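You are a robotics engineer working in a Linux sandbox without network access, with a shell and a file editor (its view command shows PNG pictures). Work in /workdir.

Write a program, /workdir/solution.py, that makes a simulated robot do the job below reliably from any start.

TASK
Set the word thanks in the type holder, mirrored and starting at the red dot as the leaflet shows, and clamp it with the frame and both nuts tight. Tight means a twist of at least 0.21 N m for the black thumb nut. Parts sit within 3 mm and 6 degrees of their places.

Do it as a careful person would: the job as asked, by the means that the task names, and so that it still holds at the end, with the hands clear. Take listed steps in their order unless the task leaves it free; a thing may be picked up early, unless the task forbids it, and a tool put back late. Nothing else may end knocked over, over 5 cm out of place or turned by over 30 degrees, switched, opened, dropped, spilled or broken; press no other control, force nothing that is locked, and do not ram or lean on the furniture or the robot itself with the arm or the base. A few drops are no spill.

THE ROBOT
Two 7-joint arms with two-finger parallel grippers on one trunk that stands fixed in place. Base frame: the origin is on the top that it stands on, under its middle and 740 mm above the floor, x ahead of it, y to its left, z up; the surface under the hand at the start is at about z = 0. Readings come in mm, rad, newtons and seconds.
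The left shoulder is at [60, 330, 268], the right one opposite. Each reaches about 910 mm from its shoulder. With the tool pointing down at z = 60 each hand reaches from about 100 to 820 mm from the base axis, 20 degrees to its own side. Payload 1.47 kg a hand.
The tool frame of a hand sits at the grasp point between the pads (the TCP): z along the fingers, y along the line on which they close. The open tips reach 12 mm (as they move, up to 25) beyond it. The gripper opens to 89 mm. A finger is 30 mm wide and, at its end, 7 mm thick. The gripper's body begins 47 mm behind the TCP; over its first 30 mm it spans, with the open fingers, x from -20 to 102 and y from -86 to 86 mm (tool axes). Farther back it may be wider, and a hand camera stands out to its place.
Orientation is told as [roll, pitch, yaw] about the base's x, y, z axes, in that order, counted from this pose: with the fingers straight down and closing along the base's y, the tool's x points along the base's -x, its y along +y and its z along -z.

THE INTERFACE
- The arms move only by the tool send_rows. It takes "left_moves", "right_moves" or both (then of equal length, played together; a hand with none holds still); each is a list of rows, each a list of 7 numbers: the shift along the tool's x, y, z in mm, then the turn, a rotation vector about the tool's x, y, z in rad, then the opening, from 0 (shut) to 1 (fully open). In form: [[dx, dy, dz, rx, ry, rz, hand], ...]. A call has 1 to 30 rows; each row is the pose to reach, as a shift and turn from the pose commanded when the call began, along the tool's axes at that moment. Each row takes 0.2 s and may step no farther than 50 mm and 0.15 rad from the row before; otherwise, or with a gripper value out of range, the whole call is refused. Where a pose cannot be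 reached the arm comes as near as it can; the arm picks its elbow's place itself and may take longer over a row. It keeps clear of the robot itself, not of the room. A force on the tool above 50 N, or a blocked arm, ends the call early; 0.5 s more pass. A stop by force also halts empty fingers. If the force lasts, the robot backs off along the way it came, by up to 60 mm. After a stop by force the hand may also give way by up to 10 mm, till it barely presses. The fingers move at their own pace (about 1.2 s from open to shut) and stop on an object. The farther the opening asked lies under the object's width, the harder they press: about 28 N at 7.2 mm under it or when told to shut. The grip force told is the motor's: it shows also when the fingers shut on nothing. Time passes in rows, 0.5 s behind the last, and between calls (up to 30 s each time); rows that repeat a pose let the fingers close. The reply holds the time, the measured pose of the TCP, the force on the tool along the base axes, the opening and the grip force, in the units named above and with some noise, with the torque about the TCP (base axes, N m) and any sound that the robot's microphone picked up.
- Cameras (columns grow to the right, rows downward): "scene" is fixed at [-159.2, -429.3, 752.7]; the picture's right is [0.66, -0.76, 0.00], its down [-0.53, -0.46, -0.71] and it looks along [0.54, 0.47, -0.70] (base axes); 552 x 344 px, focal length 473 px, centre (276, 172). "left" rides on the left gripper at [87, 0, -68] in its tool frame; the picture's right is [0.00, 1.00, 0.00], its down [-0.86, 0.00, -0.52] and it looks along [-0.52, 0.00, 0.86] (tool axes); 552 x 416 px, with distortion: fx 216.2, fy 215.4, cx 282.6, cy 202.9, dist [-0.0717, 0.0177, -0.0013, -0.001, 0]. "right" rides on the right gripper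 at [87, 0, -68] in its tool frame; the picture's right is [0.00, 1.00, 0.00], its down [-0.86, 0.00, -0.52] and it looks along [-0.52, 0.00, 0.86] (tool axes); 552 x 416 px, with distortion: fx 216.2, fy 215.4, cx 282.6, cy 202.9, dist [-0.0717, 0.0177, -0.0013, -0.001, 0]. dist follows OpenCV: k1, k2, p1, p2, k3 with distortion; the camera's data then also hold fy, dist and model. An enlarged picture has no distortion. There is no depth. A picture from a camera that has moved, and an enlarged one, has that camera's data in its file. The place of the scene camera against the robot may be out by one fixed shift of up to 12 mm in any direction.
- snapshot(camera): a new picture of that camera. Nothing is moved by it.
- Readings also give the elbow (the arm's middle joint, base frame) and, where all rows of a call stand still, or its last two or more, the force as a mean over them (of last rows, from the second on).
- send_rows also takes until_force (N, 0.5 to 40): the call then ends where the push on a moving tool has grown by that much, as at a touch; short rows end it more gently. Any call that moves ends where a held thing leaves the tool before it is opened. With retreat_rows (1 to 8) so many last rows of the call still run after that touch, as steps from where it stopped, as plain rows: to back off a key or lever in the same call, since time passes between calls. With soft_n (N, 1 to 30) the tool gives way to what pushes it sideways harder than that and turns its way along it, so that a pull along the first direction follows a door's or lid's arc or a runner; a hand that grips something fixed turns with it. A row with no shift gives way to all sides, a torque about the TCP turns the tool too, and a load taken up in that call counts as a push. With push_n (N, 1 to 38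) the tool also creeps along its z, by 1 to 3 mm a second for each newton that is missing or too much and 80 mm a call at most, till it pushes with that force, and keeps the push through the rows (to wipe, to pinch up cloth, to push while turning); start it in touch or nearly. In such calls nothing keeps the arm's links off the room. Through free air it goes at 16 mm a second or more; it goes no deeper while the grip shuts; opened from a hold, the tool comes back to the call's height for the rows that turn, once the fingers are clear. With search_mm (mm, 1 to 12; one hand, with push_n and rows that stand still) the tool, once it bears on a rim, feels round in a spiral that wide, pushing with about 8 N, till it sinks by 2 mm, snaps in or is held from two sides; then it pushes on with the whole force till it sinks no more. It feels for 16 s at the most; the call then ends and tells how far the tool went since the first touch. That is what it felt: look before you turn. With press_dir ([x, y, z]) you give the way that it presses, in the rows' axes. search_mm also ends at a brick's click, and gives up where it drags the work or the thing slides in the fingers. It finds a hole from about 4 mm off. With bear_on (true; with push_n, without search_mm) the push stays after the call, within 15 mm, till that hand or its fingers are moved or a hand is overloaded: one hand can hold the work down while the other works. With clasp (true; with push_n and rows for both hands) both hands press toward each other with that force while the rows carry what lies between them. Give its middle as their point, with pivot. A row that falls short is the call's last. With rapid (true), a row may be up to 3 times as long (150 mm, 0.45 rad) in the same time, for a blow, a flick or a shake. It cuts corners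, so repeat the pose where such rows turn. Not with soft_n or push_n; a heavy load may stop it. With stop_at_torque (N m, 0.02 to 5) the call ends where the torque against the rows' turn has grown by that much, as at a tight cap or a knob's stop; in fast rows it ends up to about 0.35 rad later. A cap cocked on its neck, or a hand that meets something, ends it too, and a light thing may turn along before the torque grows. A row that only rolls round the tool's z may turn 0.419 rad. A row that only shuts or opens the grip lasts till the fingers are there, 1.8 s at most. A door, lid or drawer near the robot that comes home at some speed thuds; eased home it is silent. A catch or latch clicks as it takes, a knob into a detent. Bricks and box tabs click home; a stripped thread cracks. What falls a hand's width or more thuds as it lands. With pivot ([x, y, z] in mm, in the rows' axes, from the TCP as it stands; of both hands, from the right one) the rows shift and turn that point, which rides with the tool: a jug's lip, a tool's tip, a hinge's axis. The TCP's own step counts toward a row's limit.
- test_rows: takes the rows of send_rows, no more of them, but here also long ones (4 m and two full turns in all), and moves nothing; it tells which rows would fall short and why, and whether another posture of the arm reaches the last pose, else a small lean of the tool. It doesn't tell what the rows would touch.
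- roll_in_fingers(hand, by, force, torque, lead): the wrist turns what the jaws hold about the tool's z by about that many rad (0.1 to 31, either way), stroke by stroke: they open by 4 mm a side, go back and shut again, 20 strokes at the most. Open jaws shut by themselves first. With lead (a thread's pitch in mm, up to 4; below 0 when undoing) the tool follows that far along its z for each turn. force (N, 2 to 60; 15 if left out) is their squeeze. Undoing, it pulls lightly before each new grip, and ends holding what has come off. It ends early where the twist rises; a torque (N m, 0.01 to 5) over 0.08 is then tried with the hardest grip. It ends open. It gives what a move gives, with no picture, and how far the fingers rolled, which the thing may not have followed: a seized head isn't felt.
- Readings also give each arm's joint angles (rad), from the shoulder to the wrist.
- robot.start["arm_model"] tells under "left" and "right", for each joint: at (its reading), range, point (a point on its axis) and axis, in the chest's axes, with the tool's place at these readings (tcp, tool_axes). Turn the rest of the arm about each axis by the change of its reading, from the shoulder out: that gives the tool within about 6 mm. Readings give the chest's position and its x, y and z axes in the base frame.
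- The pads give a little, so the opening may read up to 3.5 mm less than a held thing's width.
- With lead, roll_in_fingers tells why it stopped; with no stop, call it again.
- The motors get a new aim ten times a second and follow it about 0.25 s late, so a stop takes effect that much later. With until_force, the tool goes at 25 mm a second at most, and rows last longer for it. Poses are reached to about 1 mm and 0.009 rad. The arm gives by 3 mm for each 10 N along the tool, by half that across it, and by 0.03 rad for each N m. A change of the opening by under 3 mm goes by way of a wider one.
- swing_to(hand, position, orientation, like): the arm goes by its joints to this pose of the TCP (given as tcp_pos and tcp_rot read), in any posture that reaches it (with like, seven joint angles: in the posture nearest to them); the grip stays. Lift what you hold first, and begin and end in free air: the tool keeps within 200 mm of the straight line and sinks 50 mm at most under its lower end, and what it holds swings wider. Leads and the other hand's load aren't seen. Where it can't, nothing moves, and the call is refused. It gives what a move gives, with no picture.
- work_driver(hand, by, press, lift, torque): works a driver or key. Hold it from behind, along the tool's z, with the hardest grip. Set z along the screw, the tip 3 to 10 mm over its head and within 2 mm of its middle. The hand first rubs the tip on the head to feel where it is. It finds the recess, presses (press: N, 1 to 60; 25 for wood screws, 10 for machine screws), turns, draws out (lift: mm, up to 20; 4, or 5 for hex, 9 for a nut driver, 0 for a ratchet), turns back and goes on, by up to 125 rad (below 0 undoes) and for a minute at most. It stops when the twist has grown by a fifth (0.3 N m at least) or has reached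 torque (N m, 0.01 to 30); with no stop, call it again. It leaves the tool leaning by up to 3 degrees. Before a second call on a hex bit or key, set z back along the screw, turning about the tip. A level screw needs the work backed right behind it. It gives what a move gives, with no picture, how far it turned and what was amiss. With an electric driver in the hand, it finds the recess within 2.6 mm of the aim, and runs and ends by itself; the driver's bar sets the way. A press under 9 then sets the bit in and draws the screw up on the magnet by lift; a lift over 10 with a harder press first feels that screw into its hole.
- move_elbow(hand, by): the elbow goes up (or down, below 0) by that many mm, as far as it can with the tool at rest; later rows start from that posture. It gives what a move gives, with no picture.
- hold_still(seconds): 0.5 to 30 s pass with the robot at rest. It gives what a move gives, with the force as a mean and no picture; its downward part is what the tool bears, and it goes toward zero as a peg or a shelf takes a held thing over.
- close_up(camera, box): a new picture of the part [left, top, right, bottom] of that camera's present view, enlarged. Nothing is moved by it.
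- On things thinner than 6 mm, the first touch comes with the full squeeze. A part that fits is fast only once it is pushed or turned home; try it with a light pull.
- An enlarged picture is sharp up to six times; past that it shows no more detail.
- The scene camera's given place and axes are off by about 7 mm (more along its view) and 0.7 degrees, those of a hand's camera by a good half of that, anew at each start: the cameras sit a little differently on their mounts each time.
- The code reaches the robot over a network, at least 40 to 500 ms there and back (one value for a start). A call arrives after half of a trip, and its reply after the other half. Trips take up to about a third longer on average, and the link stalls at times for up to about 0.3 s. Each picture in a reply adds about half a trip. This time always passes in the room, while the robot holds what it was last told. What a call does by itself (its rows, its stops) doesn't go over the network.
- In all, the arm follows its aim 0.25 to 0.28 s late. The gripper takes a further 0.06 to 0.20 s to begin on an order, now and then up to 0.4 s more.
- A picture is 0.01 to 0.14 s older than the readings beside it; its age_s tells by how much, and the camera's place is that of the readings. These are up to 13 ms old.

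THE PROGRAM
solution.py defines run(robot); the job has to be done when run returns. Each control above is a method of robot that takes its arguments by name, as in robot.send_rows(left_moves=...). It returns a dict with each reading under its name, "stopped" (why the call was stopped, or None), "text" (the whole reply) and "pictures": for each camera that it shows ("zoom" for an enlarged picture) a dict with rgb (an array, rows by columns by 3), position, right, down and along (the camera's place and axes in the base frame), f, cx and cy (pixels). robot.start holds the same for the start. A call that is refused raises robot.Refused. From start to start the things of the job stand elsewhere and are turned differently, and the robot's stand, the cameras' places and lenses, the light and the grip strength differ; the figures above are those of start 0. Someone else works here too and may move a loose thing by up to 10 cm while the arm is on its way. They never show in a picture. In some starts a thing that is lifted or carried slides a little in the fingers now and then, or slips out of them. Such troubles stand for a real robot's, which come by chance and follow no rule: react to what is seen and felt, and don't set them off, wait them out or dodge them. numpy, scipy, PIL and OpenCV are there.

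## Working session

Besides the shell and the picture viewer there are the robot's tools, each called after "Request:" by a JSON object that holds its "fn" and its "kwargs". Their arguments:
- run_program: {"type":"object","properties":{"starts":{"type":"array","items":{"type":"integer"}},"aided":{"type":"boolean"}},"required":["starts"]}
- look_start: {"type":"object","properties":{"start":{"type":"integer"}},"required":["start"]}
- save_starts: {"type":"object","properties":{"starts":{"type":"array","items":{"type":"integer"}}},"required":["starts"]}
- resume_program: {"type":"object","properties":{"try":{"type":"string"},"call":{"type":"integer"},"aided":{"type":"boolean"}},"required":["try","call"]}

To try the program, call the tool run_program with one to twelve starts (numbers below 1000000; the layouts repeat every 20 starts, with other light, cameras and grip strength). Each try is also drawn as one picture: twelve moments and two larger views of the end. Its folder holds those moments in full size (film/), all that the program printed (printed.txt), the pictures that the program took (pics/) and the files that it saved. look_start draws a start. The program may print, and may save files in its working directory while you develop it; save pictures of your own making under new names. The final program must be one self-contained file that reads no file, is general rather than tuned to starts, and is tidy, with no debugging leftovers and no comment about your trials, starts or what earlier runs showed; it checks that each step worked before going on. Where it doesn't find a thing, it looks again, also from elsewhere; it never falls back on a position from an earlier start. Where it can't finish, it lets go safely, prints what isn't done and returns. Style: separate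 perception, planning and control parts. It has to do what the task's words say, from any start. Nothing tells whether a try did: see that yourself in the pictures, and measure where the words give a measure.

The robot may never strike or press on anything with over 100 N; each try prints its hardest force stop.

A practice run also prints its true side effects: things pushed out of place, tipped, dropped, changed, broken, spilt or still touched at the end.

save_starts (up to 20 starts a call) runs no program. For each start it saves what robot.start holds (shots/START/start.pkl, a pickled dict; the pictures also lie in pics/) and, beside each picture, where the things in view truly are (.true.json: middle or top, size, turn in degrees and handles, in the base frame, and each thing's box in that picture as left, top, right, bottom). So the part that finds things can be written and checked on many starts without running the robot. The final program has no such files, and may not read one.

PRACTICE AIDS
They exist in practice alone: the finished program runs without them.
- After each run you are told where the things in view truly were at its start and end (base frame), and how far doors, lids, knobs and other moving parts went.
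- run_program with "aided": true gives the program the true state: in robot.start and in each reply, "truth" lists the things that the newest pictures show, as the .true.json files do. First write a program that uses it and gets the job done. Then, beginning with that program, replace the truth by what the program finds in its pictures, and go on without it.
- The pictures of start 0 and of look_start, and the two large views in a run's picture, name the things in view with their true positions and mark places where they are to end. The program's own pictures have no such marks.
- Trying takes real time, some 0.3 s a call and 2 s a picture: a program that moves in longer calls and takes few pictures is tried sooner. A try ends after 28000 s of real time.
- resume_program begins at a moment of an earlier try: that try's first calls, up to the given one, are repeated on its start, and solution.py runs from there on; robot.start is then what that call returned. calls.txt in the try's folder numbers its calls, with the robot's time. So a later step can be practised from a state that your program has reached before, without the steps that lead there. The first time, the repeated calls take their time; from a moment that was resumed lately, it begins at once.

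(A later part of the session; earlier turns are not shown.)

```bash
cd /workdir; cat src/d_arm.py src/e_plan.py
```

```text
# ======================================================================================
# Planning: the arms
# ======================================================================================

class Arm:
    """The kinematics of one arm in its elbow-up posture."""

    FREE_JOINTS = [0, 1, 3, 4, 5, 6]
    INNER_RADIUS = 330  # paths bend round the shoulder so that the elbow need not fold up

    def __init__(self, model, chest):
        self.zero = np.array(model["at"])
        self.points = moved(chest, model["point"])
        self.axes = unit(np.array(model["axis"]) @ chest[:3, :3].T)
        self.tool = chest @ rigid(np.transpose(model["tool_axes"]), model["tcp"])
        self.shoulder = self.points[0]

    def forward(self, joints):
        """The tool's pose, and each joint's place and axis."""
        axes, origin = np.eye(3), np.zeros(3)
        places, directions = np.empty((7, 3)), np.empty((7, 3))
        for i, (point, axis) in enumerate(zip(self.points, self.axes)):
            places[i], directions[i] = axes @ point + origin, axes @ axis
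            axes = axes @ spin(axis * (joints[i] - self.zero[i]))
            origin = places[i] - axes @ point
        return rigid(axes, origin) @ self.tool, places, directions

    def first_guess(self, goal):
        reach = moved(goal, (0, 0, -250)) - self.shoulder
        joints = np.array([np.arctan2(reach[1], reach[0]) * self.axes[0, 2], 0, 0, 2, 0, 1.2, 0])
        pose, _, directions = self.forward(joints)
        joints[6] = np.arctan2(np.cross(pose[:3, 0], goal[:3, 0]) @ directions[6],
                               pose[:3, 0] @ goal[:3, 0])
        return joints

    def solve(self, goal, seed=None):
        """Joint angles that reach a pose, or None."""
        joints = self.first_guess(goal) if seed is None else seed.copy()
        for _ in range(40):
            pose, places, directions = self.forward(joints)
            twist = cv2.Rodrigues(goal[:3, :3] @ pose[:3, :3].T)[0].ravel()
            error = np.r_[(goal[:3, 3] - pose[:3, 3]) / 300, twist]
            if length(error) < 0.004:
                if seed is None:
                    joints[[4, 6]] = (joints[[4, 6]] + np.pi) % (2 * np.pi) - np.pi
                return joints
            slopes = np.c_[np.cross(directions, pose[:3, 3] - places) / 300, directions]
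            slopes = slopes[self.FREE_JOINTS]
            step = np.linalg.solve(slopes @ slopes.T + 1e-3 * np.eye(6), slopes @ error)
            joints[self.FREE_JOINTS] += step * min(1, 0.35 / abs(step).max())
        return None

    def forearm(self, joints):
        """Points along the forearm, from the elbow to the wrist."""
        return np.linspace(*self.forward(joints)[1][[3, 5]], 6)

    @staticmethod
    def strain(joints):
        """0 for an easy posture, rising toward the joints' ends; infinite beyond them."""
        excess = np.array([(joints[3] - 2.7) / 0.4, (0.9 - joints[3]) / 0.4,
                           (abs(joints[4]) - 1.2) / 1.2, (0.45 - abs(joints[5])) / 0.35,
                           (abs(joints[6]) - 2.3) / 0.6]).clip(0)
        return np.inf if excess.max() > 1 else float(excess @ excess)

    def path(self, start, goal, wrist):
        """Poses from start to goal; the tool turns the way round that the last joint allows."""
        def lean_and_yaw(pose):
            lean = swing(-UP, pose[:3, 2])
            level = spin(-lean) @ pose[:3, :3] @ DOWN[:3, :3]
            return lean, np.arctan2(level[1, 0], level[0, 0])

        (lean0, yaw0), (lean1, yaw1) = lean_and_yaw(start), lean_and_yaw(goal)
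        inner = min(self.INNER_RADIUS, *(length((p[:3, 3] - self.shoulder)[:2]) for p in (start, goal)))

        def poses(sweep):
            for share in np.linspace(0, 1, 13)[1:]:
                place = (1 - share) * start[:3, 3] + share * goal[:3, 3] - self.shoulder
                place[:2] *= max(1, inner / length(place[:2]))
                axes = spin((1 - share) * lean0 + share * lean1) @ spin(UP * (yaw0 + share * sweep))
                yield rigid(axes, place + self.shoulder) @ DOWN

        sweep = (yaw1 - yaw0 + np.pi) % (2 * np.pi) - np.pi
        joints = self.solve(goal)
        if joints is not None:
            sense = np.sign(self.forward(joints)[2][6, 2])
            for pose in list(poses(sweep))[-2::-1] + [start]:
                earlier = self.solve(pose, joints)
                joints = joints if earlier is None else earlier
            sweep += sense * 2 * np.pi * round((joints[6] - wrist) / (2 * np.pi))
        return list(poses(sweep))


# ======================================================================================
# Planning: grips and moves
# ======================================================================================

FINGER_PLAY = 10.0  # how much wider than a part the fingers open
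STAND_OFF = 70.0  # from how far behind a grip the part is looked at
FOREARM_RADIUS = 48.0
STEEPEST_TOOL = 62.0


@dataclass(eq=False)
class Grip:
    """The tool's pose in a part's frame and the width that the fingers close on."""

    tool: np.ndarray
    width: float
    weakness: float = 0.0


@dataclass(eq=False)
class Move:
    """A hand takes a part to its seat or, with a goal, sets it down elsewhere."""

    cost: float
    hand: "Hand"
    grip: Grip
    goal: np.ndarray = None


def clearance(body, obstacles):
    """The least distance of a body from the table and the obstacles, up to 30 mm."""
    points = moved(body.pose, body.shape.cloud)
    least = min(30.0, points[:, 2].min())
    for obstacle in obstacles:
        close = points[length(points - obstacle.middle) < obstacle.shape.radius + 30]
        least = obstacle.distance(close).min(initial=least)
    return least


def setting_grips(shape):
    """Grips from above with which a part can be seated."""
    if shape is NUT:
        width, x, tips, turns = NUT_FLATS, 0, (4.5, 6.5, 8.5), [turn("z", 15) @ yaw for yaw in yaws(30)]
    elif shape is FRAME:
        width, x, tips, turns = FRAME_WIDTH, 0, (-2.5, 1.2), yaws(180)
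    else:  # the fingers stay clear of the side that is to meet the letter before
        width, x, tips, turns = TYPE_DEPTH, shape.corners[:, 0].max() - FINGER_HALF - 3, (16, 20), yaws(180)
    return [Grip(flip @ shift(x, 0, tip + tip_reach(width)) @ yaw @ DOWN, width, 0.3 * rank)
            for flip in yaws(180 if x and shape.symmetry == 2 else 360)
            for yaw in turns for rank, tip in enumerate(tips)]


def grip_faces(shape):
    """Pairs of opposite faces: their middle with y across them, their distance and half sizes."""
    if shape is NUT:
        return [(shift(z=8.5) @ turn("z", 15) @ yaw, NUT_FLATS, (3, 5)) for yaw in yaws(30, 180)]
    if shape is FRAME:
        return [(shift(x, 0, FRAME_HEIGHT / 2), FRAME_WIDTH, (12, 2)) for x in (0, -30, 30)]
    half, body = shape.corners[:, 0].max(), shift(z=(FOOT_HEIGHT + TYPE_HEIGHT) / 2)
    return [(body, TYPE_DEPTH, (half, 11)), (shift(z=FOOT_HEIGHT / 2), FOOT_DEPTH, (half, 6)),
            (shift(z=TYPE_HEIGHT / 2) @ turn("z", 90), 2 * half, (TYPE_DEPTH / 2, 16))]


def turning_grips(part, attitude, obstacles):
    """Grips with which a part can be taken as it lies and set down in another attitude."""
    ground = moved(attitude, part.shape.cloud)[:, 2].min()
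    for middle, width, (half_x, half_z) in grip_faces(part.shape):
        face = moved(middle, grid(np.linspace(-half_x, half_x, 9), [0], np.linspace(-half_z, half_z, 9)))
        fingers = Shape("fingers", gripper_shape(width + 4).solids[:4])
        for roll in range(0, 360, 15):
            tool = middle @ turn("y", roll)
            if max(tilt(pose @ tool @ DOWN) for pose in (part.pose, attitude)) > STEEPEST_TOOL:
                continue
            options = []
            for aside, depth in grid(np.arange(-16, 17, 4), np.arange(-6, 13, 2)):
                pose = tool @ shift(aside, 0, depth - tip_reach(width))
                x, _, z = moved(inverse(pose), face).T
                options.append((np.mean((abs(x) < 14) & (z < tip_reach(width) - 1)) - abs(aside) / 400, pose))
            for cover, pose in sorted(options, key=lambda option: -option[0]):
                points = moved(pose, fingers.cloud)
                if (cover > 0.18 and moved(attitude, points)[:, 2].min() > ground + 2.5
                        and moved(part.pose, points)[:, 2].min() > 2 and part.distance(points).min() > 1.5
                        and clearance(Part(fingers, part.pose @ pose), obstacles) > 2):
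                    yield from (Grip(pose @ yaw, width, 1 - cover) for yaw in yaws(180))
                    break


class Planner:
    """Chooses hands, grips, free places and routes."""

    def __init__(self, scene, hands):
        self.scene, self.hands = scene, hands
        self.failures = []  # (hand, tool pose) of grips that did not work

    def obstacles(self, hand, but=None):
        hands = [Part(hand_shape(FULL_GAP), other.pose) for other in self.hands if other is not hand]
        return [part for part in (self.scene.board, *self.scene.fixtures, *self.scene.things(but), *hands) if part]

    def cost(self, hand, tool, gaps, but=None):
        """How awkward a tool pose is; infinite where it cannot be reached or something is in the way."""
        obstacles = self.obstacles(hand, but)
        room = min(clearance(Part(hand_shape(round(gap)), tool), obstacles) for gap in gaps)
        joints = hand.arm.solve(tool) if room > 0.5 else None
        if joints is None:
            return np.inf
        forearm = hand.arm.forearm(joints)
        if min(obstacle.distance(forearm).min() for obstacle in obstacles) < FOREARM_RADIUS:
            return np.inf
        crossing = max(0.0, 100 - hand.sign * tool[1, 3]) / 800
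        failures = sum(other is hand and near(tool, pose, 15, 20) for other, pose in self.failures)
        return hand.arm.strain(joints) + 0.5 / room + crossing + failures + tilt(tool @ DOWN) / 200

    def grip_cost(self, hand, pose, grip, but=None):
        """The cost of holding a part at a pose with a grip, and of the way there."""
        tool, wide = pose @ grip.tool, grip.width + FINGER_PLAY
        cost = self.cost(hand, tool, (wide, grip.width), but)
        return cost if cost == np.inf else max(cost, self.cost(hand, tool @ shift(z=-STAND_OFF), (wide,), but))

    def seating(self, hand, grip, seat, but=None):
        """(cost, twin) for the easiest way to fill a seat with a part held by a grip."""
        return min(((self.grip_cost(hand, self.scene.holder.pose @ twin.pose, grip, but), twin)
                    for twin in seat.twins()), key=lambda pair: pair[0])

    def picks(self, part, grips):
        """The moves that can take a part with one of the grips, the easiest first."""
        moves = [Move(grip.weakness + self.grip_cost(hand, part.pose, grip, part), hand, grip)
                 for grip in grips for hand in self.hands]
        return sorted((move for move in moves if move.cost < np.inf), key=lambda move: move.cost)

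    def seating_move(self, part, seat):
        moves = self.picks(part, setting_grips(part.shape))[:8] if tilt(part.pose) < UPRIGHT else []
        for move in moves:
            move.cost += self.seating(move.hand, move.grip, seat, part)[0]
        return min((move for move in moves if move.cost < np.inf), key=lambda move: move.cost, default=None)

    def free_places(self, hand, shape, but=None):
        """Some places on the board with room round them, the handiest first."""
        places = moved(self.scene.board.pose, grid(np.arange(-110, 91, 20), np.arange(-260, 261, 20), [RAIL_TOP - 2]))
        room = np.min([part.distance(places) for part in (*self.scene.fixtures, *self.scene.things(but))], 0)
        merit = room.clip(max=70) - abs(length((places - hand.arm.shoulder)[:, :2]) - 380) / 6
        merit[room < min(35, shape.radius + 10)] = -np.inf
        for _ in range(4):
            if merit.max() > -np.inf:
                place = places[merit.argmax()]
                merit[length(places - place) < 70] = -np.inf
                yield place

    def set_downs(self, hand, shape, grip, attitude, but=None):
        """Poses at which a hand can set a part down in an attitude, the easy ones first."""
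        for place in self.free_places(hand, shape, but):
            goals = [rested(shape, yaw @ attitude, place, BOARD_TOP) for yaw in yaws(30)]
            goals = [(self.grip_cost(hand, goal.pose, grip, but), goal.pose) for goal in goals
                     if clearance(goal, self.scene.fixtures + self.scene.things(but)) > 5]
            yield from (pose for cost, pose in sorted(goals, key=lambda pair: pair[0]) if cost < np.inf)

    def turning_move(self, part, attitude, acceptable=lambda goal: True):
        grips = list(turning_grips(part, attitude, self.obstacles(None, part)))
        for move in self.picks(part, grips)[:10]:
            goals = itertools.islice(self.set_downs(move.hand, part.shape, move.grip, attitude, part), 8)
            move.goal = next(filter(acceptable, goals), None)
            if move.goal is not None:
                return move
        return None

    def next_move(self, part, seat):
        """Takes a part to its seat or else stands it, or failing that lays it, in a free place."""
        def easily_stood_up(goal):
            move = self.turning_move(Part(part.shape, goal), np.eye(4))
            return move and move.cost < 1.8

        on_side = turn("x", 90) @ turn("z", 15) if part.shape is NUT else turn("y", 90)
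        move = (self.seating_move(part, seat) or self.turning_move(part, np.eye(4))
                or self.turning_move(part, on_side, easily_stood_up)
                or self.turning_move(part, on_side @ turn("z", 180), easily_stood_up))
        if not move:
            raise Setback(f"no hand can take the {part.shape.name} where it is")
        return move

    def viewpoint(self, hand, place, distance):
        """(cost, tool pose) for an easy look at a place from above."""
        tools = [shift(*place) @ yaw @ DOWN @ shift(-aside, 0, -distance)
                 for yaw in yaws(30) for aside in (0, -0.3 * distance, 0.8 * distance)]
        return min(((self.cost(hand, tool, (hand.gap,)) + apart(hand.aim, tool)[1] / 600
                     + length((tool[:3, 3] - place)[:2]) / 300, tool) for tool in tools), key=lambda pair: pair[0])

    def parking(self, hand):
        """A pose beside the board, out of the other hand's way, from which its camera looks inward."""
        x, y, _ = moved(self.scene.board.pose, (10, hand.sign * 390, 0))
        return shift(np.clip(x, 290, 330), y, 250) @ turn("z", hand.sign * 110) @ DOWN

    def routes(self, hand, goal):
        """Ways to a goal that keep the hand and its load clear of everything."""
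        def raised(pose, height):
            return shift(z=max(0.0, height - pose[2, 3])) @ pose

        bodies = [Part(hand_shape(round(max(hand.gap, hand.opening))), np.eye(4))] + [hand.load] * bool(hand.load)
        obstacles, wrist = self.obstacles(hand), hand.value("joint angles")[6]
        for detour, height in itertools.product((False, True), (130, 200, 270)):
            start, end = raised(hand.aim, height), raised(goal, height)
            ways = [start, *hand.arm.path(start, end, wrist)]
            if detour:
                first, second = (rigid(pose[:3, :3], (300, hand.sign * 120, height)) for pose in (start, end))
                ways = [start, first, *hand.arm.path(first, second, wrist), end]
            if all(clearance(body.carried(pose), obstacles) > 4 for pose in ways[1:-1] for body in bodies):
                yield ways + [goal]
```

```bash
cd /workdir; cat src/f_hand.py src/g_job.py; cat dev/z_debug.py dev/build.sh
```

```text
# ======================================================================================
# Control: one hand
# ======================================================================================

class Hand:
    """Moves one arm by rows, keeps track of its commanded pose and takes its pictures."""

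    MOST_ROWS = 30

    def __init__(self, robot, side):
        start = robot.start
        self.robot, self.side, self.reading = robot, side, start
        self.arm = Arm(start["arm_model"][side], rigid(np.transpose(start["chest axes"]), start["chest position"]))
        self.sign = float(np.sign(self.arm.shoulder[1]))
        self.camera = Camera(start["pictures"][side])
        self.aim, self.opening, self.settled = self.pose, self.gap, False
        self.load = None  # the held part, in the tool's frame

    def value(self, name):
        return self.reading[f"{self.side}_{name}"]

    @property
    def pose(self):
        return rigid(Rotation.from_euler("xyz", self.value("tcp_rot")).as_matrix(), self.value("tcp_pos")) @ DOWN

    @property
    def gap(self):
        return self.value("finger_gap")

    def rows(self, poses):
        share = float(np.clip(self.opening / FULL_GAP, 0, 1))
        return {f"{self.side}_moves": [[*map(float, to_step(inverse(self.aim) @ pose)), share] for pose in poses]}

    def send(self, poses, **options):
        """Plays one row for each pose; tells why that ended early, or None."""
        self.settled = False
        for first in range(0, len(poses), self.MOST_ROWS):
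            batch = poses[first:first + self.MOST_ROWS]
            self.reading = self.robot.send_rows(**self.rows(batch), **options)
            reason = self.reading["stopped"] or ("out of reach" if "out of reach" in self.reading["text"] else None)
            self.aim = self.pose if reason else batch[-1]
            if reason:
                return reason
        return None

    def paced(self, waypoints, stride):
        """Evenly spaced poses along the waypoints, a stride (mm) apart at most."""
        corners = [self.aim, *waypoints]
        efforts = [max(1e-6, *(np.array(apart(a, b)) / (stride, min(8, stride)))) for a, b in zip(corners, corners[1:])]
        marks = np.r_[0, np.cumsum(efforts)]
        stations = np.interp(np.linspace(0, marks[-1], int(marks[-1]) + 2)[1:], marks, np.arange(len(marks)))
        legs = stations.astype(int).clip(max=len(efforts) - 1)
        return [between(corners[leg], corners[leg + 1], station - leg) for leg, station in zip(legs, stations)]

    def move(self, *waypoints, stride=30.0):
        reason = self.send(self.paced(waypoints, stride))
        if reason:
            raise Setback(f"the {self.side} hand stopped: {reason}")

    def reaches(self, poses):
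        return "would fall short" not in self.robot.test_rows(**self.rows(poses))["text"]

    def feel(self, goal, force, stride=2.0):
        """Moves gently toward a goal; tells whether a touch ended that early."""
        return self.send(self.paced([goal], stride), until_force=force) is not None

    def trim(self, goal, tolerance=0.4, lever=30.0):
        """Corrects the command until the measured pose is the goal."""
        for _ in range(5):
            self.rest()
            error = to_step(inverse(self.pose) @ goal)
            if max(length(error[:2]), abs(error[2]) / 2, lever * abs(error[5])) < tolerance:
                break
            self.move(self.aim @ from_step(0.8 * error))

    def set_gap(self, gap):
        self.opening = gap
        self.send([self.aim])

    def rest(self):
        if not self.settled:
            self.reading, self.settled = self.robot.hold_still(seconds=0.5), True

    def raise_elbow(self):
        """Brings an elbow that has swung out back up."""
        joints = self.arm.solve(self.pose)
        sag = 0 if joints is None else self.arm.forearm(joints)[0, 2] - self.value("elbow")[2]
        if sag > 15:
            self.reading = self.robot.move_elbow(hand=self.side, by=float(sag - 6))
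            self.aim, self.settled = self.pose, False

    def view(self, box):
        reply = self.robot.close_up(camera=self.side, box=box)
        view = View(reply["pictures"]["zoom"], self.camera, self.gap)
        self.camera.compare(view.reported_tool, self.pose)
        return view

    def look(self, points, margin):
        """An enlarged picture round the points."""
        self.rest()
        return self.view(self.camera.box(self.pose, points, margin))

    def overview(self):
        self.rest()
        return self.view([0, 0, *map(int, self.camera.size)])


# ======================================================================================
# Control: the job
# ======================================================================================

SQUEEZE = 12.0  # how much narrower than a part the fingers are told to close


class Job:
    """Looks, moves and checks, step by step."""

    def __init__(self, robot):
        self.robot = robot
        self.hands = [Hand(robot, side) for side in ("left", "right")]
        self.scene = Scene([hand.arm.shoulder for hand in self.hands])
        self.planner = Planner(self.scene, self.hands)

    # ---- getting about ----

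    def travel(self, hand, goal):
        route = next(filter(hand.reaches, self.planner.routes(hand, goal)), None)
        if route is None:
            raise Setback(f"no free way for the {hand.side} hand")
        hand.move(*route, stride=25 if hand.load else 40)
        hand.raise_elbow()

    def park(self, hand):
        place = self.planner.parking(hand)
        if not near(hand.aim, place, 10, 10):
            self.travel(hand, place)

    def make_room_for(self, hand):
        for other in self.hands:
            if other is not hand:
                self.park(other)

    # ---- looking ----

    def prepare(self):
        """Brings the hands over the table and finds each camera's place on its hand."""
        for hand in sorted(self.hands, key=lambda hand: hand.sign * hand.aim[1, 3]):
            hand.move(rigid(hand.aim[:3, :3], (280, hand.sign * 170, 300)))
        for hand in self.hands:
            self.travel(hand, shift(280, hand.sign * 170, 300) @ turn("z", hand.sign * 90) @ DOWN)
            views = []
            for gap in (TYPE_DEPTH, FULL_GAP):
                hand.set_gap(gap)
                views.append(hand.look(moved(hand.pose, finger_outline(gap).edges[:, :3]), 10))
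            calibrate(views)

    def survey(self, lookout=0):
        """Looks over the whole table with both hands and notes where everything is."""
        scene = self.scene
        x, y, yaw, pitch = [(300, 170, 180, 10), (290, 130, 90, 0), (270, 170, 10, 10), (290, 200, 250, 10)][lookout % 4]
        for hand in sorted(self.hands, key=lambda hand: hand.sign * hand.aim[1, 3]):
            self.travel(hand, shift(x, hand.sign * y, 300) @ turn("z", hand.sign * yaw) @ turn("y", pitch) @ DOWN)
            hand.set_gap(FULL_GAP)
        views = [hand.overview() for hand in self.hands]
        if not scene.board:
            quality, board = find_board(views)
            if quality < LIKELY:
                raise Setback("the board was not found")
            scene.board = board
        scene.loose = []
        self.find_holder(views)
        if FRAME_SEAT not in scene.seated:
            self.find_frame(views)
        for own_side in (True, False):
            for hand, view in zip(self.hands, views):
                self.find_small_things(hand, view, lambda place: (hand.sign * place[1] > 0) == own_side)

    def find_holder(self, overviews):
        scene = self.scene
        for rough in spot_bars(overviews, scene.holder.shape if scene.holder else HOLDER, BOARD_TOP)[:3]:
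            views = [hand.look(rough.corners, 15) for hand in self.hands]
            quality, holder = max((settle_holder([view], rough, scene.board) for view in views), key=lambda pair: pair[0])
            ends = turned_about(holder, (0, 180))
            redness = [max(dot_redness(view, end) for view in views) for end in ends]
            if quality > LIKELY and abs(redness[0] - redness[1]) > 0.12:
                scene.holder = ends[np.argmax(redness)]
                return
        raise Setback("the holder with its red dot was not found")

    def find_frame(self, overviews):
        for level in (RAIL_TOP, BOARD_TOP):
            rough = spot_bars(overviews, FRAME, level)[0]
            for hand in sorted(self.hands, key=lambda hand: length(hand.aim[:3, 3] - rough.middle)):
                if self.inspect(hand, rough):
                    return

    def find_small_things(self, hand, overview, wanted):
        """Takes a close look at each wanted spot that no known thing explains."""
        scene = self.scene
        for place in filter(wanted, spot_small_things(overview, scene.fixtures + scene.things())[:16]):
            if scene.unaccounted() and overview.shows(place[None], scene.things(), 4)[0]:
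                view = hand.look(place[None], 42)
                quality, part = identify([view], place, scene.board, scene.unaccounted(), scene.things())
                if quality > LIKELY and all(length(part.middle - other.middle) > 15 for other in scene.loose):
                    scene.loose.append(part)

    def inspect(self, hand, part):
        """Looks at the place of a loose part; gives what is there now, or None."""
        scene = self.scene
        scene.forget(part)
        view = hand.look(part.corners, 18)
        if part.shape is FRAME:
            guesses = [guess.carried(shift(z=rise)) for guess in turned_about(part, range(-3, 4)) for rise in (-5, 0, 5)]
            quality, seen = best_match([view], guesses, 12, scene.things())
        else:
            quality, seen = identify([view], part.middle, scene.board, scene.unaccounted(), scene.things())
        if quality < LIKELY:
            return None
        scene.loose.append(seen.twin_like(part.pose))
        return scene.loose[-1]

    def find(self, shape):
        """A loose part of a shape; else a fallen type, which may turn out to be it."""
        for lookout in range(5):
            parts = [part for part in self.scene.loose if part.shape is shape]
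            if shape in TYPES.values() and not parts:
                parts = [part for part in self.scene.loose if part.shape in TYPES.values() and tilt(part.pose) > UPRIGHT]
            if parts:
                return min(parts, key=lambda part: tilt(part.pose))
            self.survey(lookout)
        raise Setback(f"the {shape.name} was not found")

    def measure_holder(self, hand):
        scene = self.scene
        view = hand.look(scene.holder.corners, 8)
        others = scene.loose + ([hand.load.carried(view.tool)] if hand.load else [])
        quality, holder = settle_holder([view], scene.holder, scene.board, others)
        if quality < LIKELY:
            raise Setback("the holder is no longer where it was")
        scene.holder = holder

    def measure_load(self, hand):
        """Finds how the held part sits in the fingers now."""
        view = hand.look(hand.load.carried(hand.pose).corners, 8)
        pads = shift(z=15)
        slips = [pads @ turn("y", roll * 22 / hand.load.shape.radius) @ shift(z=sag) @ inverse(pads)
                 for roll in (-16, -8, 0, 8, 16) for sag in (0, 4, 8)]
        quality, part = best_match([view], [hand.load.carried(view.tool @ slip) for slip in slips], 8)
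        if quality < LIKELY:
            raise Setback(f"the {part.shape.name} does not sit in the fingers as it should")
        hand.load = part.carried(inverse(view.tool)).twin_like(hand.load.pose)

    # ---- taking and setting down ----

    def fetch(self, seat):
        """Gets the part for a seat into a hand, held so that it can be seated; gives the hand."""
        for _ in range(10):
            part = self.find(seat.shape)
            move = self.planner.next_move(part, seat)
            hand = move.hand
            self.planner.failures.append((hand, part.pose @ move.grip.tool))
            self.make_room_for(hand)
            hand.opening = move.grip.width + FINGER_PLAY
            self.travel(hand, part.pose @ move.grip.tool @ shift(z=-STAND_OFF))
            seen = self.inspect(hand, part)
            ready = (seen and seen.shape is part.shape and near(seen.pose, part.pose, 6, 10)
                     and self.planner.grip_cost(hand, seen.pose, move.grip, seen) < np.inf)
            if ready:
                self.pick(hand, seen, move.grip)
            self.planner.failures.pop()
            if ready and move.goal is None:
                return hand
            if ready:
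                self.set_down(hand, move.goal)
        raise Setback(f"the {seat.shape.name} could not be taken")

    def pick(self, hand, part, grip):
        goal = part.pose @ grip.tool
        hand.move(goal @ shift(z=-28), stride=15)
        hand.trim(goal @ shift(z=-28), 0.7)
        if hand.feel(hand.aim @ shift(z=28), 8, stride=4):
            raise Setback(f"the fingers met something beside the {part.shape.name}")
        hand.trim(goal, 0.6)
        hand.set_gap(grip.width - SQUEEZE)
        if not -4.5 < hand.gap - grip.width < 1.5:
            raise Setback(f"the fingers missed the {part.shape.name}")
        self.scene.forget(part)
        hand.load = part.carried(inverse(hand.pose))
        hand.move(shift(z=30) @ hand.aim, stride=10)

    def release(self, hand):
        """Opens the fingers and backs off; gives the part as it was left."""
        part, hand.load = hand.load.carried(hand.pose), None
        hand.set_gap(hand.gap + FINGER_PLAY + 2)
        hand.move(hand.aim @ shift(z=-STAND_OFF), stride=15)
        return part

    def set_down(self, hand, goal):
        self.travel(hand, shift(z=60) @ goal @ inverse(hand.load.pose))
        self.measure_load(hand)
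        tool = goal @ inverse(hand.load.pose)
        hand.move(shift(z=8) @ tool, stride=12)
        hand.feel(shift(z=-1.5) @ tool, 4, stride=1)
        self.inspect(hand, self.release(hand))

    # ---- seating ----

    def hover(self, hand, seat, offset):
        """Holds the load at an offset from its seat and measures it and the holder there.
        Gives the tool pose for any offset from the seat, along the holder's axes."""
        def tool_for(x=0.0, y=0.0, z=0.0):
            return self.scene.holder.pose @ shift(x, y, z) @ twin.pose @ inverse(hand.load.pose)

        cost, twin = self.planner.seating(hand, Grip(inverse(hand.load.pose), hand.gap), seat.carried(shift(z=2)))
        twin = seat.twin_like(twin.pose)
        if cost == np.inf:
            raise Setback(f"the {seat.shape.name} cannot be seated as it is held")
        self.travel(hand, tool_for(*offset))
        self.measure_load(hand)
        self.measure_holder(hand)
        return tool_for

    def seat_letter(self, hand, seat):
        """Lowers the type into the pocket a little off the row, then slides it up to it."""
        packed, over_wall = (POCKET_LENGTH - ROW_LENGTH) / 2, WALL_TOP - PLATE_TOP + 3
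        for _ in range(4):
            tool_for = self.hover(hand, seat, (-3.5, 0, LETTER_HEIGHT + 10))
            hand.move(tool_for(-3.5, 0, LETTER_HEIGHT + 4), stride=10)
            if not hand.feel(tool_for(-3.5, 0, over_wall), 6, stride=4):
                hand.feel(tool_for(-0.3, 0, over_wall), 6)
                hand.trim(tool_for(-0.3, 0, over_wall))
                hand.feel(tool_for(-0.3, 0, -1) @ inverse(tool_for(-0.3, 0, over_wall)) @ hand.aim, 8, stride=1.5)
                hand.rest()
                if abs(to_step(inverse(tool_for()) @ hand.pose)[2]) < 1.8:
                    hand.feel(tool_for(packed + 0.8), 6, stride=0.7)
                    hand.move(tool_for(packed - 0.2))
                    return self.release(hand)
            hand.move(hand.aim @ shift(z=-15), stride=10)
        raise Setback(f"the {seat.shape.name} does not go into the holder")

    def seat_frame(self, hand, seat):
        """Lowers the frame's window over the letters and its holes over the studs."""
        over_letters = PLATE_TOP + LETTER_HEIGHT - BOSS_TOP + 2
        for _ in range(6):
            tool_for = self.hover(hand, seat, (0, 0, over_letters + 8))
            hand.move(tool_for(z=over_letters), stride=4)
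            hand.trim(tool_for(z=over_letters), 0.3, lever=STUD_X)
            hand.feel(tool_for(z=-1) @ inverse(tool_for(z=over_letters)) @ hand.aim, 7, stride=1.2)
            hand.rest()
            if abs(to_step(inverse(tool_for()) @ hand.pose)[2]) < 2:
                return self.release(hand)
            hand.move(tool_for(z=over_letters), stride=4)
        raise Setback("the frame does not go over the letters")

    def confirm(self, hand, seat):
        """Checks by sight that a part sits in its seat."""
        scene = self.scene
        scene.fill(seat, seat.carried(scene.holder.pose))
        try:
            self.measure_holder(hand)
        finally:
            scene.fill(seat, None)
        expected = seat.carried(scene.holder.pose)
        view = hand.look(expected.corners, 10)
        quality, part = best_match([view], [expected], 4, [scene.holder])
        if quality < LIKELY or length(part.middle - expected.middle) > 2.5 or apart(part.pose, expected.pose)[1] > 4:
            raise Setback(f"the {seat.shape.name} does not sit in its place")
        scene.fill(seat, best_match([view], [expected], 3, [scene.holder], SAME_LEVEL)[1])

    def fill(self, seat):
        hand = self.fetch(seat)
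        (self.seat_frame if seat.shape is FRAME else self.seat_letter)(hand, seat)
        self.confirm(hand, seat)

    def work(self):
        self.prepare()
        self.survey()
        for seat in (*LETTER_SEATS, FRAME_SEAT):
            self.fill(seat)


def run(robot):
    Job(robot).work()


# ---- development instrumentation ----
import pickle as _pk, traceback as _tb, time as _time, sys as _sys
np.set_printoptions(precision=1,suppress=True,linewidth=200)
_F=[None];_N=[0];_J=[None];_K=[0];_TR=[None]
def _log(*a):
    if _F[0] is None:_F[0]=open('log.txt','w')
    print(*a,file=_F[0],flush=True)
def _st(p): return to_step(p)*[1,1,1,57.3,57.3,57.3]
class _R:
    def __init__(s,r): s._r=r
    def __getattr__(s,k):
        f=getattr(s._r,k)
        if k in('start','Refused'):return f
        def g(**kw):
            r=f(**kw);_N[0]+=1
            if r.get('truth'):_TR[0]=r['truth']
            fr=_sys._getframe(1);h=fr.f_locals.get('self');sd=getattr(h,'side',kw.get('hand'));who=[]
            while fr and len(who)<4:
                if fr.f_code.co_name[0] not in '_<' and fr.f_code.co_name!='send':who.append(fr.f_code.co_name)
                fr=fr.f_back
            if k=='test_rows':
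                if 'every row' not in r['text']:_log(_N[0],'TEST',r['text'][:300].replace('\n',' '))
            elif k!='close_up' and sd:
                extra=[l for l in r['text'].split('\n') if not l.startswith(('left_','right_','chest','clock','left joints','right joints'))]
                _log(_N[0],'%.0f'%r['clock'],'<'.join(who[:2]),sd[0],np.array(r[sd+'_tcp_pos']),'F',np.array(r[sd+'_force']),'Tz',r[sd+'_wrist_torque'][2],'gap',r[sd+'_finger_gap'],r[sd+'_grip_force'],'j',np.array(r[sd+'_joint angles'])[[2,3,6]] if 'travel' in who[:2] else '',' | '.join(extra)[:400])
            return r
        return g
_vi=View.__init__
def _vinit(s,p,c,g):_vi(s,p,c,g);s.rgb=p['rgb'];s.n=_N[0];s.pic={k:v for k,v in p.items() if k!='rgb'};_V.append(dict(n=s.n,pic=s.pic,gap=g,mount=c.mount,offset=c.offset))
_V=[]
View.__init__=_vinit
def _draw(view,p,text):
    im=np.ascontiguousarray(view.rgb).copy();pl,_,w=facing_edges(p,view.eye)
    for (u,v),ww in zip(view.pixels(moved(p.pose,pl)),w):
        if abs(u)+abs(v)<1e4:cv2.circle(im,(int(u*16),int(v*16)),12,(255,0,0) if ww>.45 else (0,255,255),-1,cv2.LINE_AA,4)
    cv2.putText(im,text,(4,16),0,0.55,(255,0,0),2);return im
_IM=[]
def _wrap(name):
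    f=globals()[name]
    def _g(views,*a,**k):
        _K[0]+=1;t0=_time.process_time()
        try:q,p=f(views,*a,**k)
        finally:_K[0]-=1
        if not _K[0]:
            who=_sys._getframe(1).f_code.co_name;v=views[0];H=_J[0].scene.holder
            rel=inverse(v.tool)@p.pose@DOWN if who=='measure_load' else inverse(H.pose)@p.pose if H and who not in('inspect','find_small_things') else p.pose
            tr=[t for t in _TR[0] or [] if length(np.array(t['centre'])[:2]-p.middle[:2])<12 and p.shape.name.lower() in t['name']]
            _log(_N[0],'  SEE',who,p.shape.name,'%.2f'%q,_st(rel),'tilt %.1f'%tilt(rel),'cpu %.1f'%(_time.process_time()-t0),*[('err',p.middle-t['centre']) for t in tr])
            _IM.append(dict(n=v.n,who=who,name=p.shape.name,q=q,pose=p.pose,jpg=cv2.imencode('.jpg',_draw(v,p,'%d %s %s %.2f'%(v.n,who,p.shape.name,q))[...,::-1],[1,80])[1],pic=v.pic,gap=v.gap,mount=v.camera.mount,offset=v.camera.offset))
        return q,p
    globals()[name]=_g
for _n in('best_match','identify','settle_holder'):_wrap(_n)
_si=Setback.__init__
def _sinit(s,*a):_si(s,*a);_log(_N[0],'SETBACK',*a)
Setback.__init__=_sinit
_nm=Planner.next_move
def _next(s,part,seat):
    t0=_time.process_time();m=_nm(s,part,seat);_log(_N[0],'PLAN',part.shape.name,part.middle,m.hand.side,'cost %.2f'%m.cost,'w',m.grip.width,'weak %.2f'%m.grip.weakness,'tooltilt %.0f'%tilt(part.pose@m.grip.tool@DOWN),None if m.goal is None else (m.goal[:3,3],round(tilt(m.goal))),'cpu %.1f'%(_time.process_time()-t0));return m
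Planner.next_move=_next
_ji=Job.__init__
def _jinit(s,r):_J[0]=s;_ji(s,r)
Job.__init__=_jinit
_run=run
def run(robot):
    try:_run(_R(robot))
    except BaseException as e:_log(_tb.format_exc());print('CRASH',repr(e)[:200])
    finally:
        _log('END cpu',_time.process_time());_pk.dump(_IM,open('seen.pkl','wb'));_pk.dump(_V,open('views.pkl','wb'))
#!/bin/bash
# build.sh [extra dev files]  (no args: final build)
cd /workdir; cat src/*.py "$@" > solution.py; python3 -c "import solution" && wc -l solution.py; rm -rf __pycache__
```

View /workdir/start0/pics/000_scene.png

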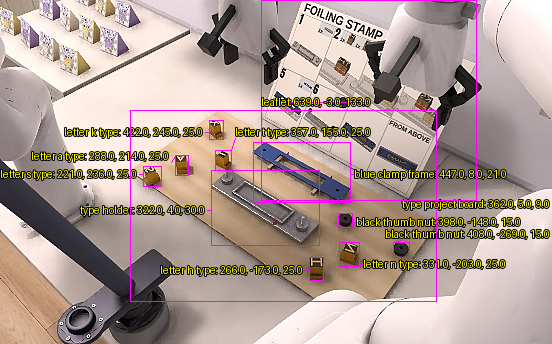

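```bash
cd /workdir; cat dev/lib.py; cat dev/seen.py; ls runs/012_start0; cut -c1-200 runs/012_start0/log.txt | sed -n 1,200p | grep -v "rest<" | tail -90
```

```text
import glob,pickle,sys,os
for f in sorted(glob.glob('/workdir/src/*.py')): exec(compile(open(f).read(),f,'exec'))
np.set_printoptions(precision=2,suppress=True,linewidth=170)
def load(d):
    L=pickle.load(open(d+'/log.pkl','rb'));cams={s:Camera(L['start'][s]) for s in('left','right')}
    for e in L['log']:
        e['view']=View(e['pic'],cams[e['h']],e['gap']);e['view'].rgb=e['pic']['rgb'];cams[e['h']].compare(e['view'].reported_tool,e['pose'])
    L['cams']=cams;return L
def draw(view,parts=(),text='',hand=False,sc=1):
    im=np.ascontiguousarray(view.rgb if hasattr(view,'rgb') else view.colours.astype(np.uint8)).copy()
    if sc!=1:im=cv2.resize(im,None,fx=sc,fy=sc,interpolation=cv2.INTER_CUBIC)
    for k,p in enumerate(parts):
        pl,_,w=facing_edges(p,view.eye)
        for (u,v),ww in zip((view.pixels(moved(p.pose,pl))+.5)*sc-.5,w):
            if abs(u)+abs(v)<1e4:cv2.circle(im,(int(u*16),int(v*16)),14,[(255,0,0),(0,255,0),(0,0,255),(255,0,255)][k%4] if ww>.45 else (0,255,255),-1,cv2.LINE_AA,4)
    if hand:
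        for s in hand_shape(round(view.gap)).solids:
            c=moved(view.tool,s.corners)
            if (moved(inverse(view.pose),c)[:,2]>10).all():cv2.polylines(im,[cv2.convexHull(np.int32(view.pixels(c)*sc))],True,(0,255,0))
    cv2.putText(im,text,(4,16),0,0.55,(255,0,0),2);return im
def mont(ims,cols,w=460,out='/workdir/dev/m.png'):
    ims=[cv2.resize(i,(w,int(w*417/552)),interpolation=cv2.INTER_AREA) for i in ims]
    while len(ims)%cols:ims.append(ims[0]*0)
    cv2.imwrite(out,np.vstack([np.hstack(ims[k:k+cols]) for k in range(0,len(ims),cols)])[...,::-1])
DATA=sorted(glob.glob('/workdir/runs/00[89]_*'),key=lambda d:int(d.split('start')[1]))
def loadcal(d):
    L=load(d);f=d+'/mounts.pkl'
    if not os.path.exists(f):
        for s in('left','right'):calibrate([e['view'] for e in L['log'] if e['tag']=='fingers' and e['h']==s])
        pickle.dump({s:c.mount for s,c in L['cams'].items()},open(f,'wb'))
    for s,m in pickle.load(open(f,'rb')).items():L['cams'][s].mount=m
    return L
def smalls(L):
    for e in L['log']:
        if 'letter' in e['tag'] or 'nut' in e['tag']:
            v=e['view'];t=min([t for t in L['truth'] if t['name']==e['tag']],key=lambda t:length(v.pixels(np.array(t['centre']))-v.size/2))
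            if length(v.eye-t['centre'])<330:yield v,t,(NUT if 'nut' in t['name'] else TYPES[t['name'].split()[1].upper()])
def views(d):
    import types
    V=pickle.load(open(d+'/views.pkl','rb'));fs=sorted(glob.glob(d+'/pics/*zoom*.png'),key=lambda f:int(os.path.basename(f).split('_')[0]));o={}
    for v,f in zip(V,fs):
        p=dict(v['pic'],rgb=cv2.imread(f)[...,::-1]);w=View(p,types.SimpleNamespace(mount=v['mount'],offset=v['offset']),v['gap']);w.rgb=p['rgb'];o[v['n']]=w
    return o
import sys,pickle,cv2,numpy as np
# seen.py rundir n... | who
S=pickle.load(open(sys.argv[1]+'/seen.pkl','rb'));a=sys.argv[2:]
ims=[cv2.resize(cv2.imdecode(s['jpg'],1),(480,362),interpolation=cv2.INTER_AREA) for s in S if str(s['n']) in a or s['who'] in a][:12]
c=min(4,len(ims))
while len(ims)%c:ims.append(ims[0]*0)
cv2.imwrite('/workdir/dev/m.png',np.vstack([np.hstack(ims[k:k+c]) for k in range(0,len(ims),c)]))
calls.txt
film
film.png
log.txt
pics
printed.txt
seen.pkl
solution.py
views.pkl
20 33 move<travel l [300.4 169.5 299.3] F [ 0.3 -0.1  0.5] Tz 0.02 gap 88.8 0.0 j [0.5 2.5 0.2] 
21 34 raise_elbow<travel l [300.3 170.2 300. ] F [1.3 0.2 0.9] Tz 0.0 gap 88.8 0.1 j [0.4 2.5 0.4] 
22 36 set_gap<survey l [300.2 170.2 300. ] F [ 0.1  0.  -0.4] Tz -0.02 gap 88.8 0.0 j  
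24 40 move<travel r [ 300.3 -169.9  300.5] F [0.2 0.3 0.3] Tz 0.0 gap 88.8 0.1 j [0.2 2.5 0.6] 
25 41 set_gap<survey r [ 300.3 -169.8  300.5] F [ 0.2 -0.2  0.3] Tz 0.01 gap 88.8 0.1 j  
31   SEE <genexpr> holder 0.89 [321.4   4.6   8.    0.   -0.   91.6] tilt 0.0 cpu 0.1 ('err', array([-0.6,  0.6, -0.5]))
31   SEE <genexpr> holder 0.74 [322.6   4.5   8.   -0.   -0.   91.5] tilt 0.0 cpu 0.1 ('err', array([ 0.6,  0.5, -0.5]))
32   SEE inspect frame 0.89 [446.9   6.9  14.6  -1.3  -0.   91.4] tilt 1.2 cpu 0.1 ('err', array([-0.1, -1.1, -3.9]))
33   SEE find_small_things letter A 0.95 [285.8 214.6   1.8  -0.3   0.9 136.7] tilt 0.7 cpu 0.5 ('err', array([-2.2,  0.9, -6.2]))
34   SEE find_small_things letter S 0.94 [219.7 236.3   9.1   0.5   0.3  69.3] tilt 0.5 cpu 0.4 ('err', array([-1.1,  0.3,  1.1]))
35   SEE find_small_things letter K 0.96 [420.6 245.4   7.9   1.3   0.1 -10.9] tilt 1.3 cpu 0.4 ('err', array([-1.4,  0.1, -0.1]))
36   SEE find_small_things letter T 0.95 [355.2 154.6  -1.9  -0.4   0.8   7. ] tilt 0.9 cpu 0.3 ('err', array([-1.6, -0.3, -9.9]))
37   SEE find_small_things nut 0.84 [ 408.1 -268.7   10.2   -3.3   -1.2  -13.1] tilt 3.5 cpu 0.2 ('err', array([0. , 0.8, 2.1]))
38   SEE find_small_things letter H 0.94 [ 266.1 -173.1    8.1    0.8   -0.4  129. ] tilt 0.7 cpu 0.2 ('err', array([ 0.2, -0.3,  0.1]))
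39   SEE find_small_things nut 0.82 [ 398.8 -147.7    9.5    0.1   -1.3   16.4] tilt 1.3 cpu 0.1 ('err', array([0.7, 0.3, 1.5]))
40   SEE find_small_things letter N 0.94 [ 330.8 -203.     7.2   -0.5    0.7   18.2] tilt 0.9 cpu 0.1 ('err', array([-0.1,  0.2, -0.8]))
40 PLAN letter T [355.4 154.7  15.1] left cost 0.39 w 22.0 weak 0.00 tooltilt 1 None cpu 0.2
42 62 move<travel r [ 330.4 -383.   250.1] F [-0.2  0.4 -0.3] Tz -0.01 gap 88.8 0.0 j [-0.6  2.6 -1. ] 
43 63 raise_elbow<travel r [ 330.3 -382.9  250. ] F [-0.1 -0.1  0.7] Tz 0.0 gap 88.8 0.2 j [-0.4  2.6 -1.1] 
45 66 move<travel l [345.8 153.  108. ] F [0.1 0.2 1.2] Tz 0.02 gap 31.9 0.1 j [0.5 2.7 0.5] 
47   SEE inspect letter T 0.95 [357.1 154.8   7.7  -0.   -0.9   6.8] tilt 0.9 cpu 0.1 ('err', array([-0.1, -0.2, -0.3]))
47 PLAN letter T [356.9 154.8  24.7] left cost 0.37 w 22.0 weak 0.00 tooltilt 1 None cpu 0.2
49 70 move<travel l [345.  152.4 118. ] F [ 0.2 -0.2  0.4] Tz -0.02 gap 31.9 0.0 j [0.5 2.7 0.5] 
51   SEE inspect letter T 0.95 [356.3 154.9   6.5  -0.2  -0.2   6.9] tilt 0.3 cpu 0.1 ('err', array([-0.7, -0.1, -1.5]))
52 74 move<pick l [345.8 153.3  74.7] F [0.4 0.4 1. ] Tz 0.01 gap 31.9 0.1 j  
54 77 move<trim l [346.8 154.1  75.5] F [-0.3 -0.1  0.3] Tz -0.01 gap 31.9 0.0 j  
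56 81 feel<pick l [347.1 153.2  48.6] F [ 0.1  0.7 -0.1] Tz -0.03 gap 31.9 0.1 j  
58 83 move<trim l [346.2 153.7  47.4] F [-0.9  0.1  0. ] Tz 0.0 gap 31.9 0.1 j  
60 86 set_gap<pick l [346.3 153.9  47.4] F [-0.2 -0.9  0.2] Tz 0.01 gap 22.1 28.2 j  
61 88 move<pick l [345.2 153.9  76.6] F [-0.1  0.1 -1.7] Tz 0.04 gap 22.1 27.6 j  
63 94 move<travel l [323.  -34.2 107. ] F [-0.4  0.1 -1. ] Tz 0.04 gap 22.1 28.4 j [ 0.6  2.3 -0.5] 
65   SEE measure_load letter T 0.66 [ 10.2   0.   39.5  -0.3  -0.1 179.9] tilt 0.2 cpu 0.1 ('err', array([ 0.3,  0.5, -0.2]))
66   SEE measure_holder holder 0.67 [ 0.2  0.8  0.   0.   0.1 -0.1] tilt 0.1 cpu 0.1 ('err', array([ 0.2,  0.4, -0.5]))
67 98 move<seat_letter l [324.  -33.6  99. ] F [ 0.6 -0.5 -1.1] Tz 0.01 gap 22.1 27.8 j  
68 100 feel<seat_letter l [322.6 -34.4  70.8] F [ 0.2 -0.4 -0.9] Tz 0.03 gap 22.1 27.7 j  
69 102 feel<seat_letter l [323.9 -36.9  70.9] F [ 0.4  0.6 -1.2] Tz 0.03 gap 22.1 27.4 j  
71 105 move<trim l [323.8 -36.8  70.4] F [-0.9  0.3 -1.3] Tz 0.0 gap 22.1 28.0 j  
73 108 move<trim l [323.  -37.4  70.2] F [-0.3  0.  -1.5] Tz 0.0 gap 22.1 27.8 j  
75 111 move<trim l [322.2 -36.6  70.8] F [-0.5 -0.1 -2.1] Tz -0.01 gap 22.1 28.0 j  
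77 113 move<trim l [323.9 -36.6  70.2] F [-0.7  0.4 -1.5] Tz -0.05 gap 22.1 27.9 j  
79 116 move<trim l [323.8 -36.6  70.2] F [ 0.4  0.7 -0.9] Tz -0.02 gap 22.1 27.8 j  
80 119 feel<seat_letter l [323.9 -37.1  59.5] F [-1.8  0.2  0.3] Tz 0.0 gap 22.1 27.8 j  stopped in row 9 (left hand): the force on the tool changed by as much as was asked; the commanded pose now lie
82 122 feel<seat_letter l [322.9 -37.9  59.3] F [0.6 2.  0.8] Tz 0.05 gap 22.1 27.6 j  
83 123 move<seat_letter l [322.8 -37.4  59.3] F [ 0.7 -1.6 -0.6] Tz 0.01 gap 22.1 27.7 j  
84 126 set_gap<release l [322.8 -37.4  59.2] F [0.  0.4 0.2] Tz -0.01 gap 34.4 0.1 j  
85 128 move<release l [323.8 -37.1 130. ] F [0.2 0.2 0.7] Tz -0.02 gap 34.4 0.0 j  
87   SEE measure_holder holder 0.81 [-0.  -0.2 -0.   0.   0.  -0. ] tilt 0.0 cpu 0.1 ('err', array([0.1, 0.4, 1. ]))
88   SEE confirm letter T 0.90 [51.9 -0.4 11.7 -0.3 -0.2  0.2] tilt 0.4 cpu 0.0 ('err', array([ 0. ,  0.6, -0.3]))
88   SEE confirm letter T 0.93 [51.9 -0.3 12.  -0.  -0.   0. ] tilt 0.0 cpu 0.0 ('err', array([ 0.1,  0.5, -0.1]))
88 PLAN letter H [ 266.2 -173.3   25.1] left cost 0.68 w 22.0 weak 0.00 tooltilt 1 None cpu 0.6
90 134 move<travel l [ 262.  -169.3  118.7] F [-0.3 -0.2 -0.1] Tz -0.01 gap 32.1 0.0 j [0.6 1.9 0.5] 
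92   SEE inspect letter H 0.96 [ 265.5 -173.3    8.5    0.4    0.1  129.1] tilt 0.4 cpu 0.1 ('err', array([-0.4, -0.3,  0.5]))
93 138 move<pick l [ 261.  -168.9   76.7] F [-0.1  0.7 -0.6] Tz -0.01 gap 32.1 0.0 j  
95 142 feel<pick l [ 261.5 -167.9   49. ] F [-0.4 -0.2 -0.4] Tz 0.03 gap 32.1 0.1 j  
97 145 set_gap<pick l [ 261.1 -168.1   49.9] F [ 0.  -0.5  0.2] Tz -0.02 gap 22.0 28.3 j  
98 147 move<pick l [ 261.2 -167.9   79.1] F [ 0.3 -0.1 -1.9] Tz 0.02 gap 22.0 27.7 j  
100 151 move<travel l [321.6 -15.2 107.2] F [-0.3  0.9 -1.8] Tz 0.01 gap 22.0 27.8 j [ 0.6  2.3 -0.6] 
102   SEE measure_load letter H 0.73 [ 7.3 -0.1 41.3  0.5 -0.4  0.1] tilt 0.6 cpu 0.1 ('err', array([ 0.2, -0.1,  1.1]))
103   SEE measure_holder holder 0.79 [ 0.6  0.3 -0.  -0.  -0.1 -0.1] tilt 0.1 cpu 0.1 ('err', array([ 0.4, -0.1,  1. ]))
104 155 move<seat_letter l [322.3 -15.1 100.6] F [-0.5  0.3 -2.9] Tz -0.02 gap 22.0 27.3 j  
105 158 feel<seat_letter l [321.6 -15.4  71.7] F [-0.8 -0.2 -1.6] Tz -0.01 gap 22.0 27.3 j  
106 159 feel<seat_letter l [322.1 -18.9  72. ] F [-0.6  0.3 -1.7] Tz 0.01 gap 22.0 27.3 j  
108 162 move<trim l [322.7 -19.6  72.5] F [-0.2 -0.3 -2.1] Tz 0.0 gap 22.0 28.0 j  
110 164 move<trim l [323.1 -18.9  72.1] F [-0.1 -0.2 -2.4] Tz -0.04 gap 22.0 27.5 j  
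112 168 feel<seat_letter l [323.4 -18.4  62.1] F [-1.2  0.2  2.4] Tz 0.0 gap 22.0 28.1 j  
114 172 feel<seat_letter l [322.6 -19.3  61.8] F [2.9 1.2 0.4] Tz 0.04 gap 22.0 27.7 j  
115 173 move<seat_letter l [322.6 -19.4  61.8] F [2.6 1.3 0.2] Tz 0.06 gap 22.0 28.2 j  
116 174 set_gap<release l [322.1 -19.6  61.6] F [-0.8 -0.3 -1. ] Tz 0.01 gap 33.4 0.0 j  
117 176 move<release l [323.3 -19.2 131.5] F [-0.3 -0.7  0.7] Tz -0.02 gap 33.4 0.1 j  
119   SEE measure_holder holder 0.83 [-0.  -0.3  0.   0.  -0.   0.1] tilt 0.0 cpu 0.2 ('err', array([ 0. , -0.1,  1. ]))
120   SEE confirm letter H 0.81 [33.8 -1.8 16.2 -2.3 -1.9  1. ] tilt 3.0 cpu 0.0 ('err', array([-1.3, -2.3,  4.1]))
120 SETBACK the letter H does not sit in its place
Traceback (most recent call last):
  File "solution.py", line 1586, in run
    try:_run(_R(robot))
        ~~~~^^^^^^^^^^^
  File "solution.py", line 1519, in run
    Job(robot).work()
    ~~~~~~~~~~~~~~~^^
  File "solution.py", line 1515, in work
    self.fill(seat)
    ~~~~~~~~~^^^^^^
  File "solution.py", line 1509, in fill
    self.confirm(hand, seat)
    ~~~~~~~~~~~~^^^^^^^^^^^^
  File "solution.py", line 1503, in confirm
    raise Setback(f"the {seat.shape.name} does not sit in its place")
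<run_path>.Setback: the letter H does not sit in its place

END cpu 9.340100769
```

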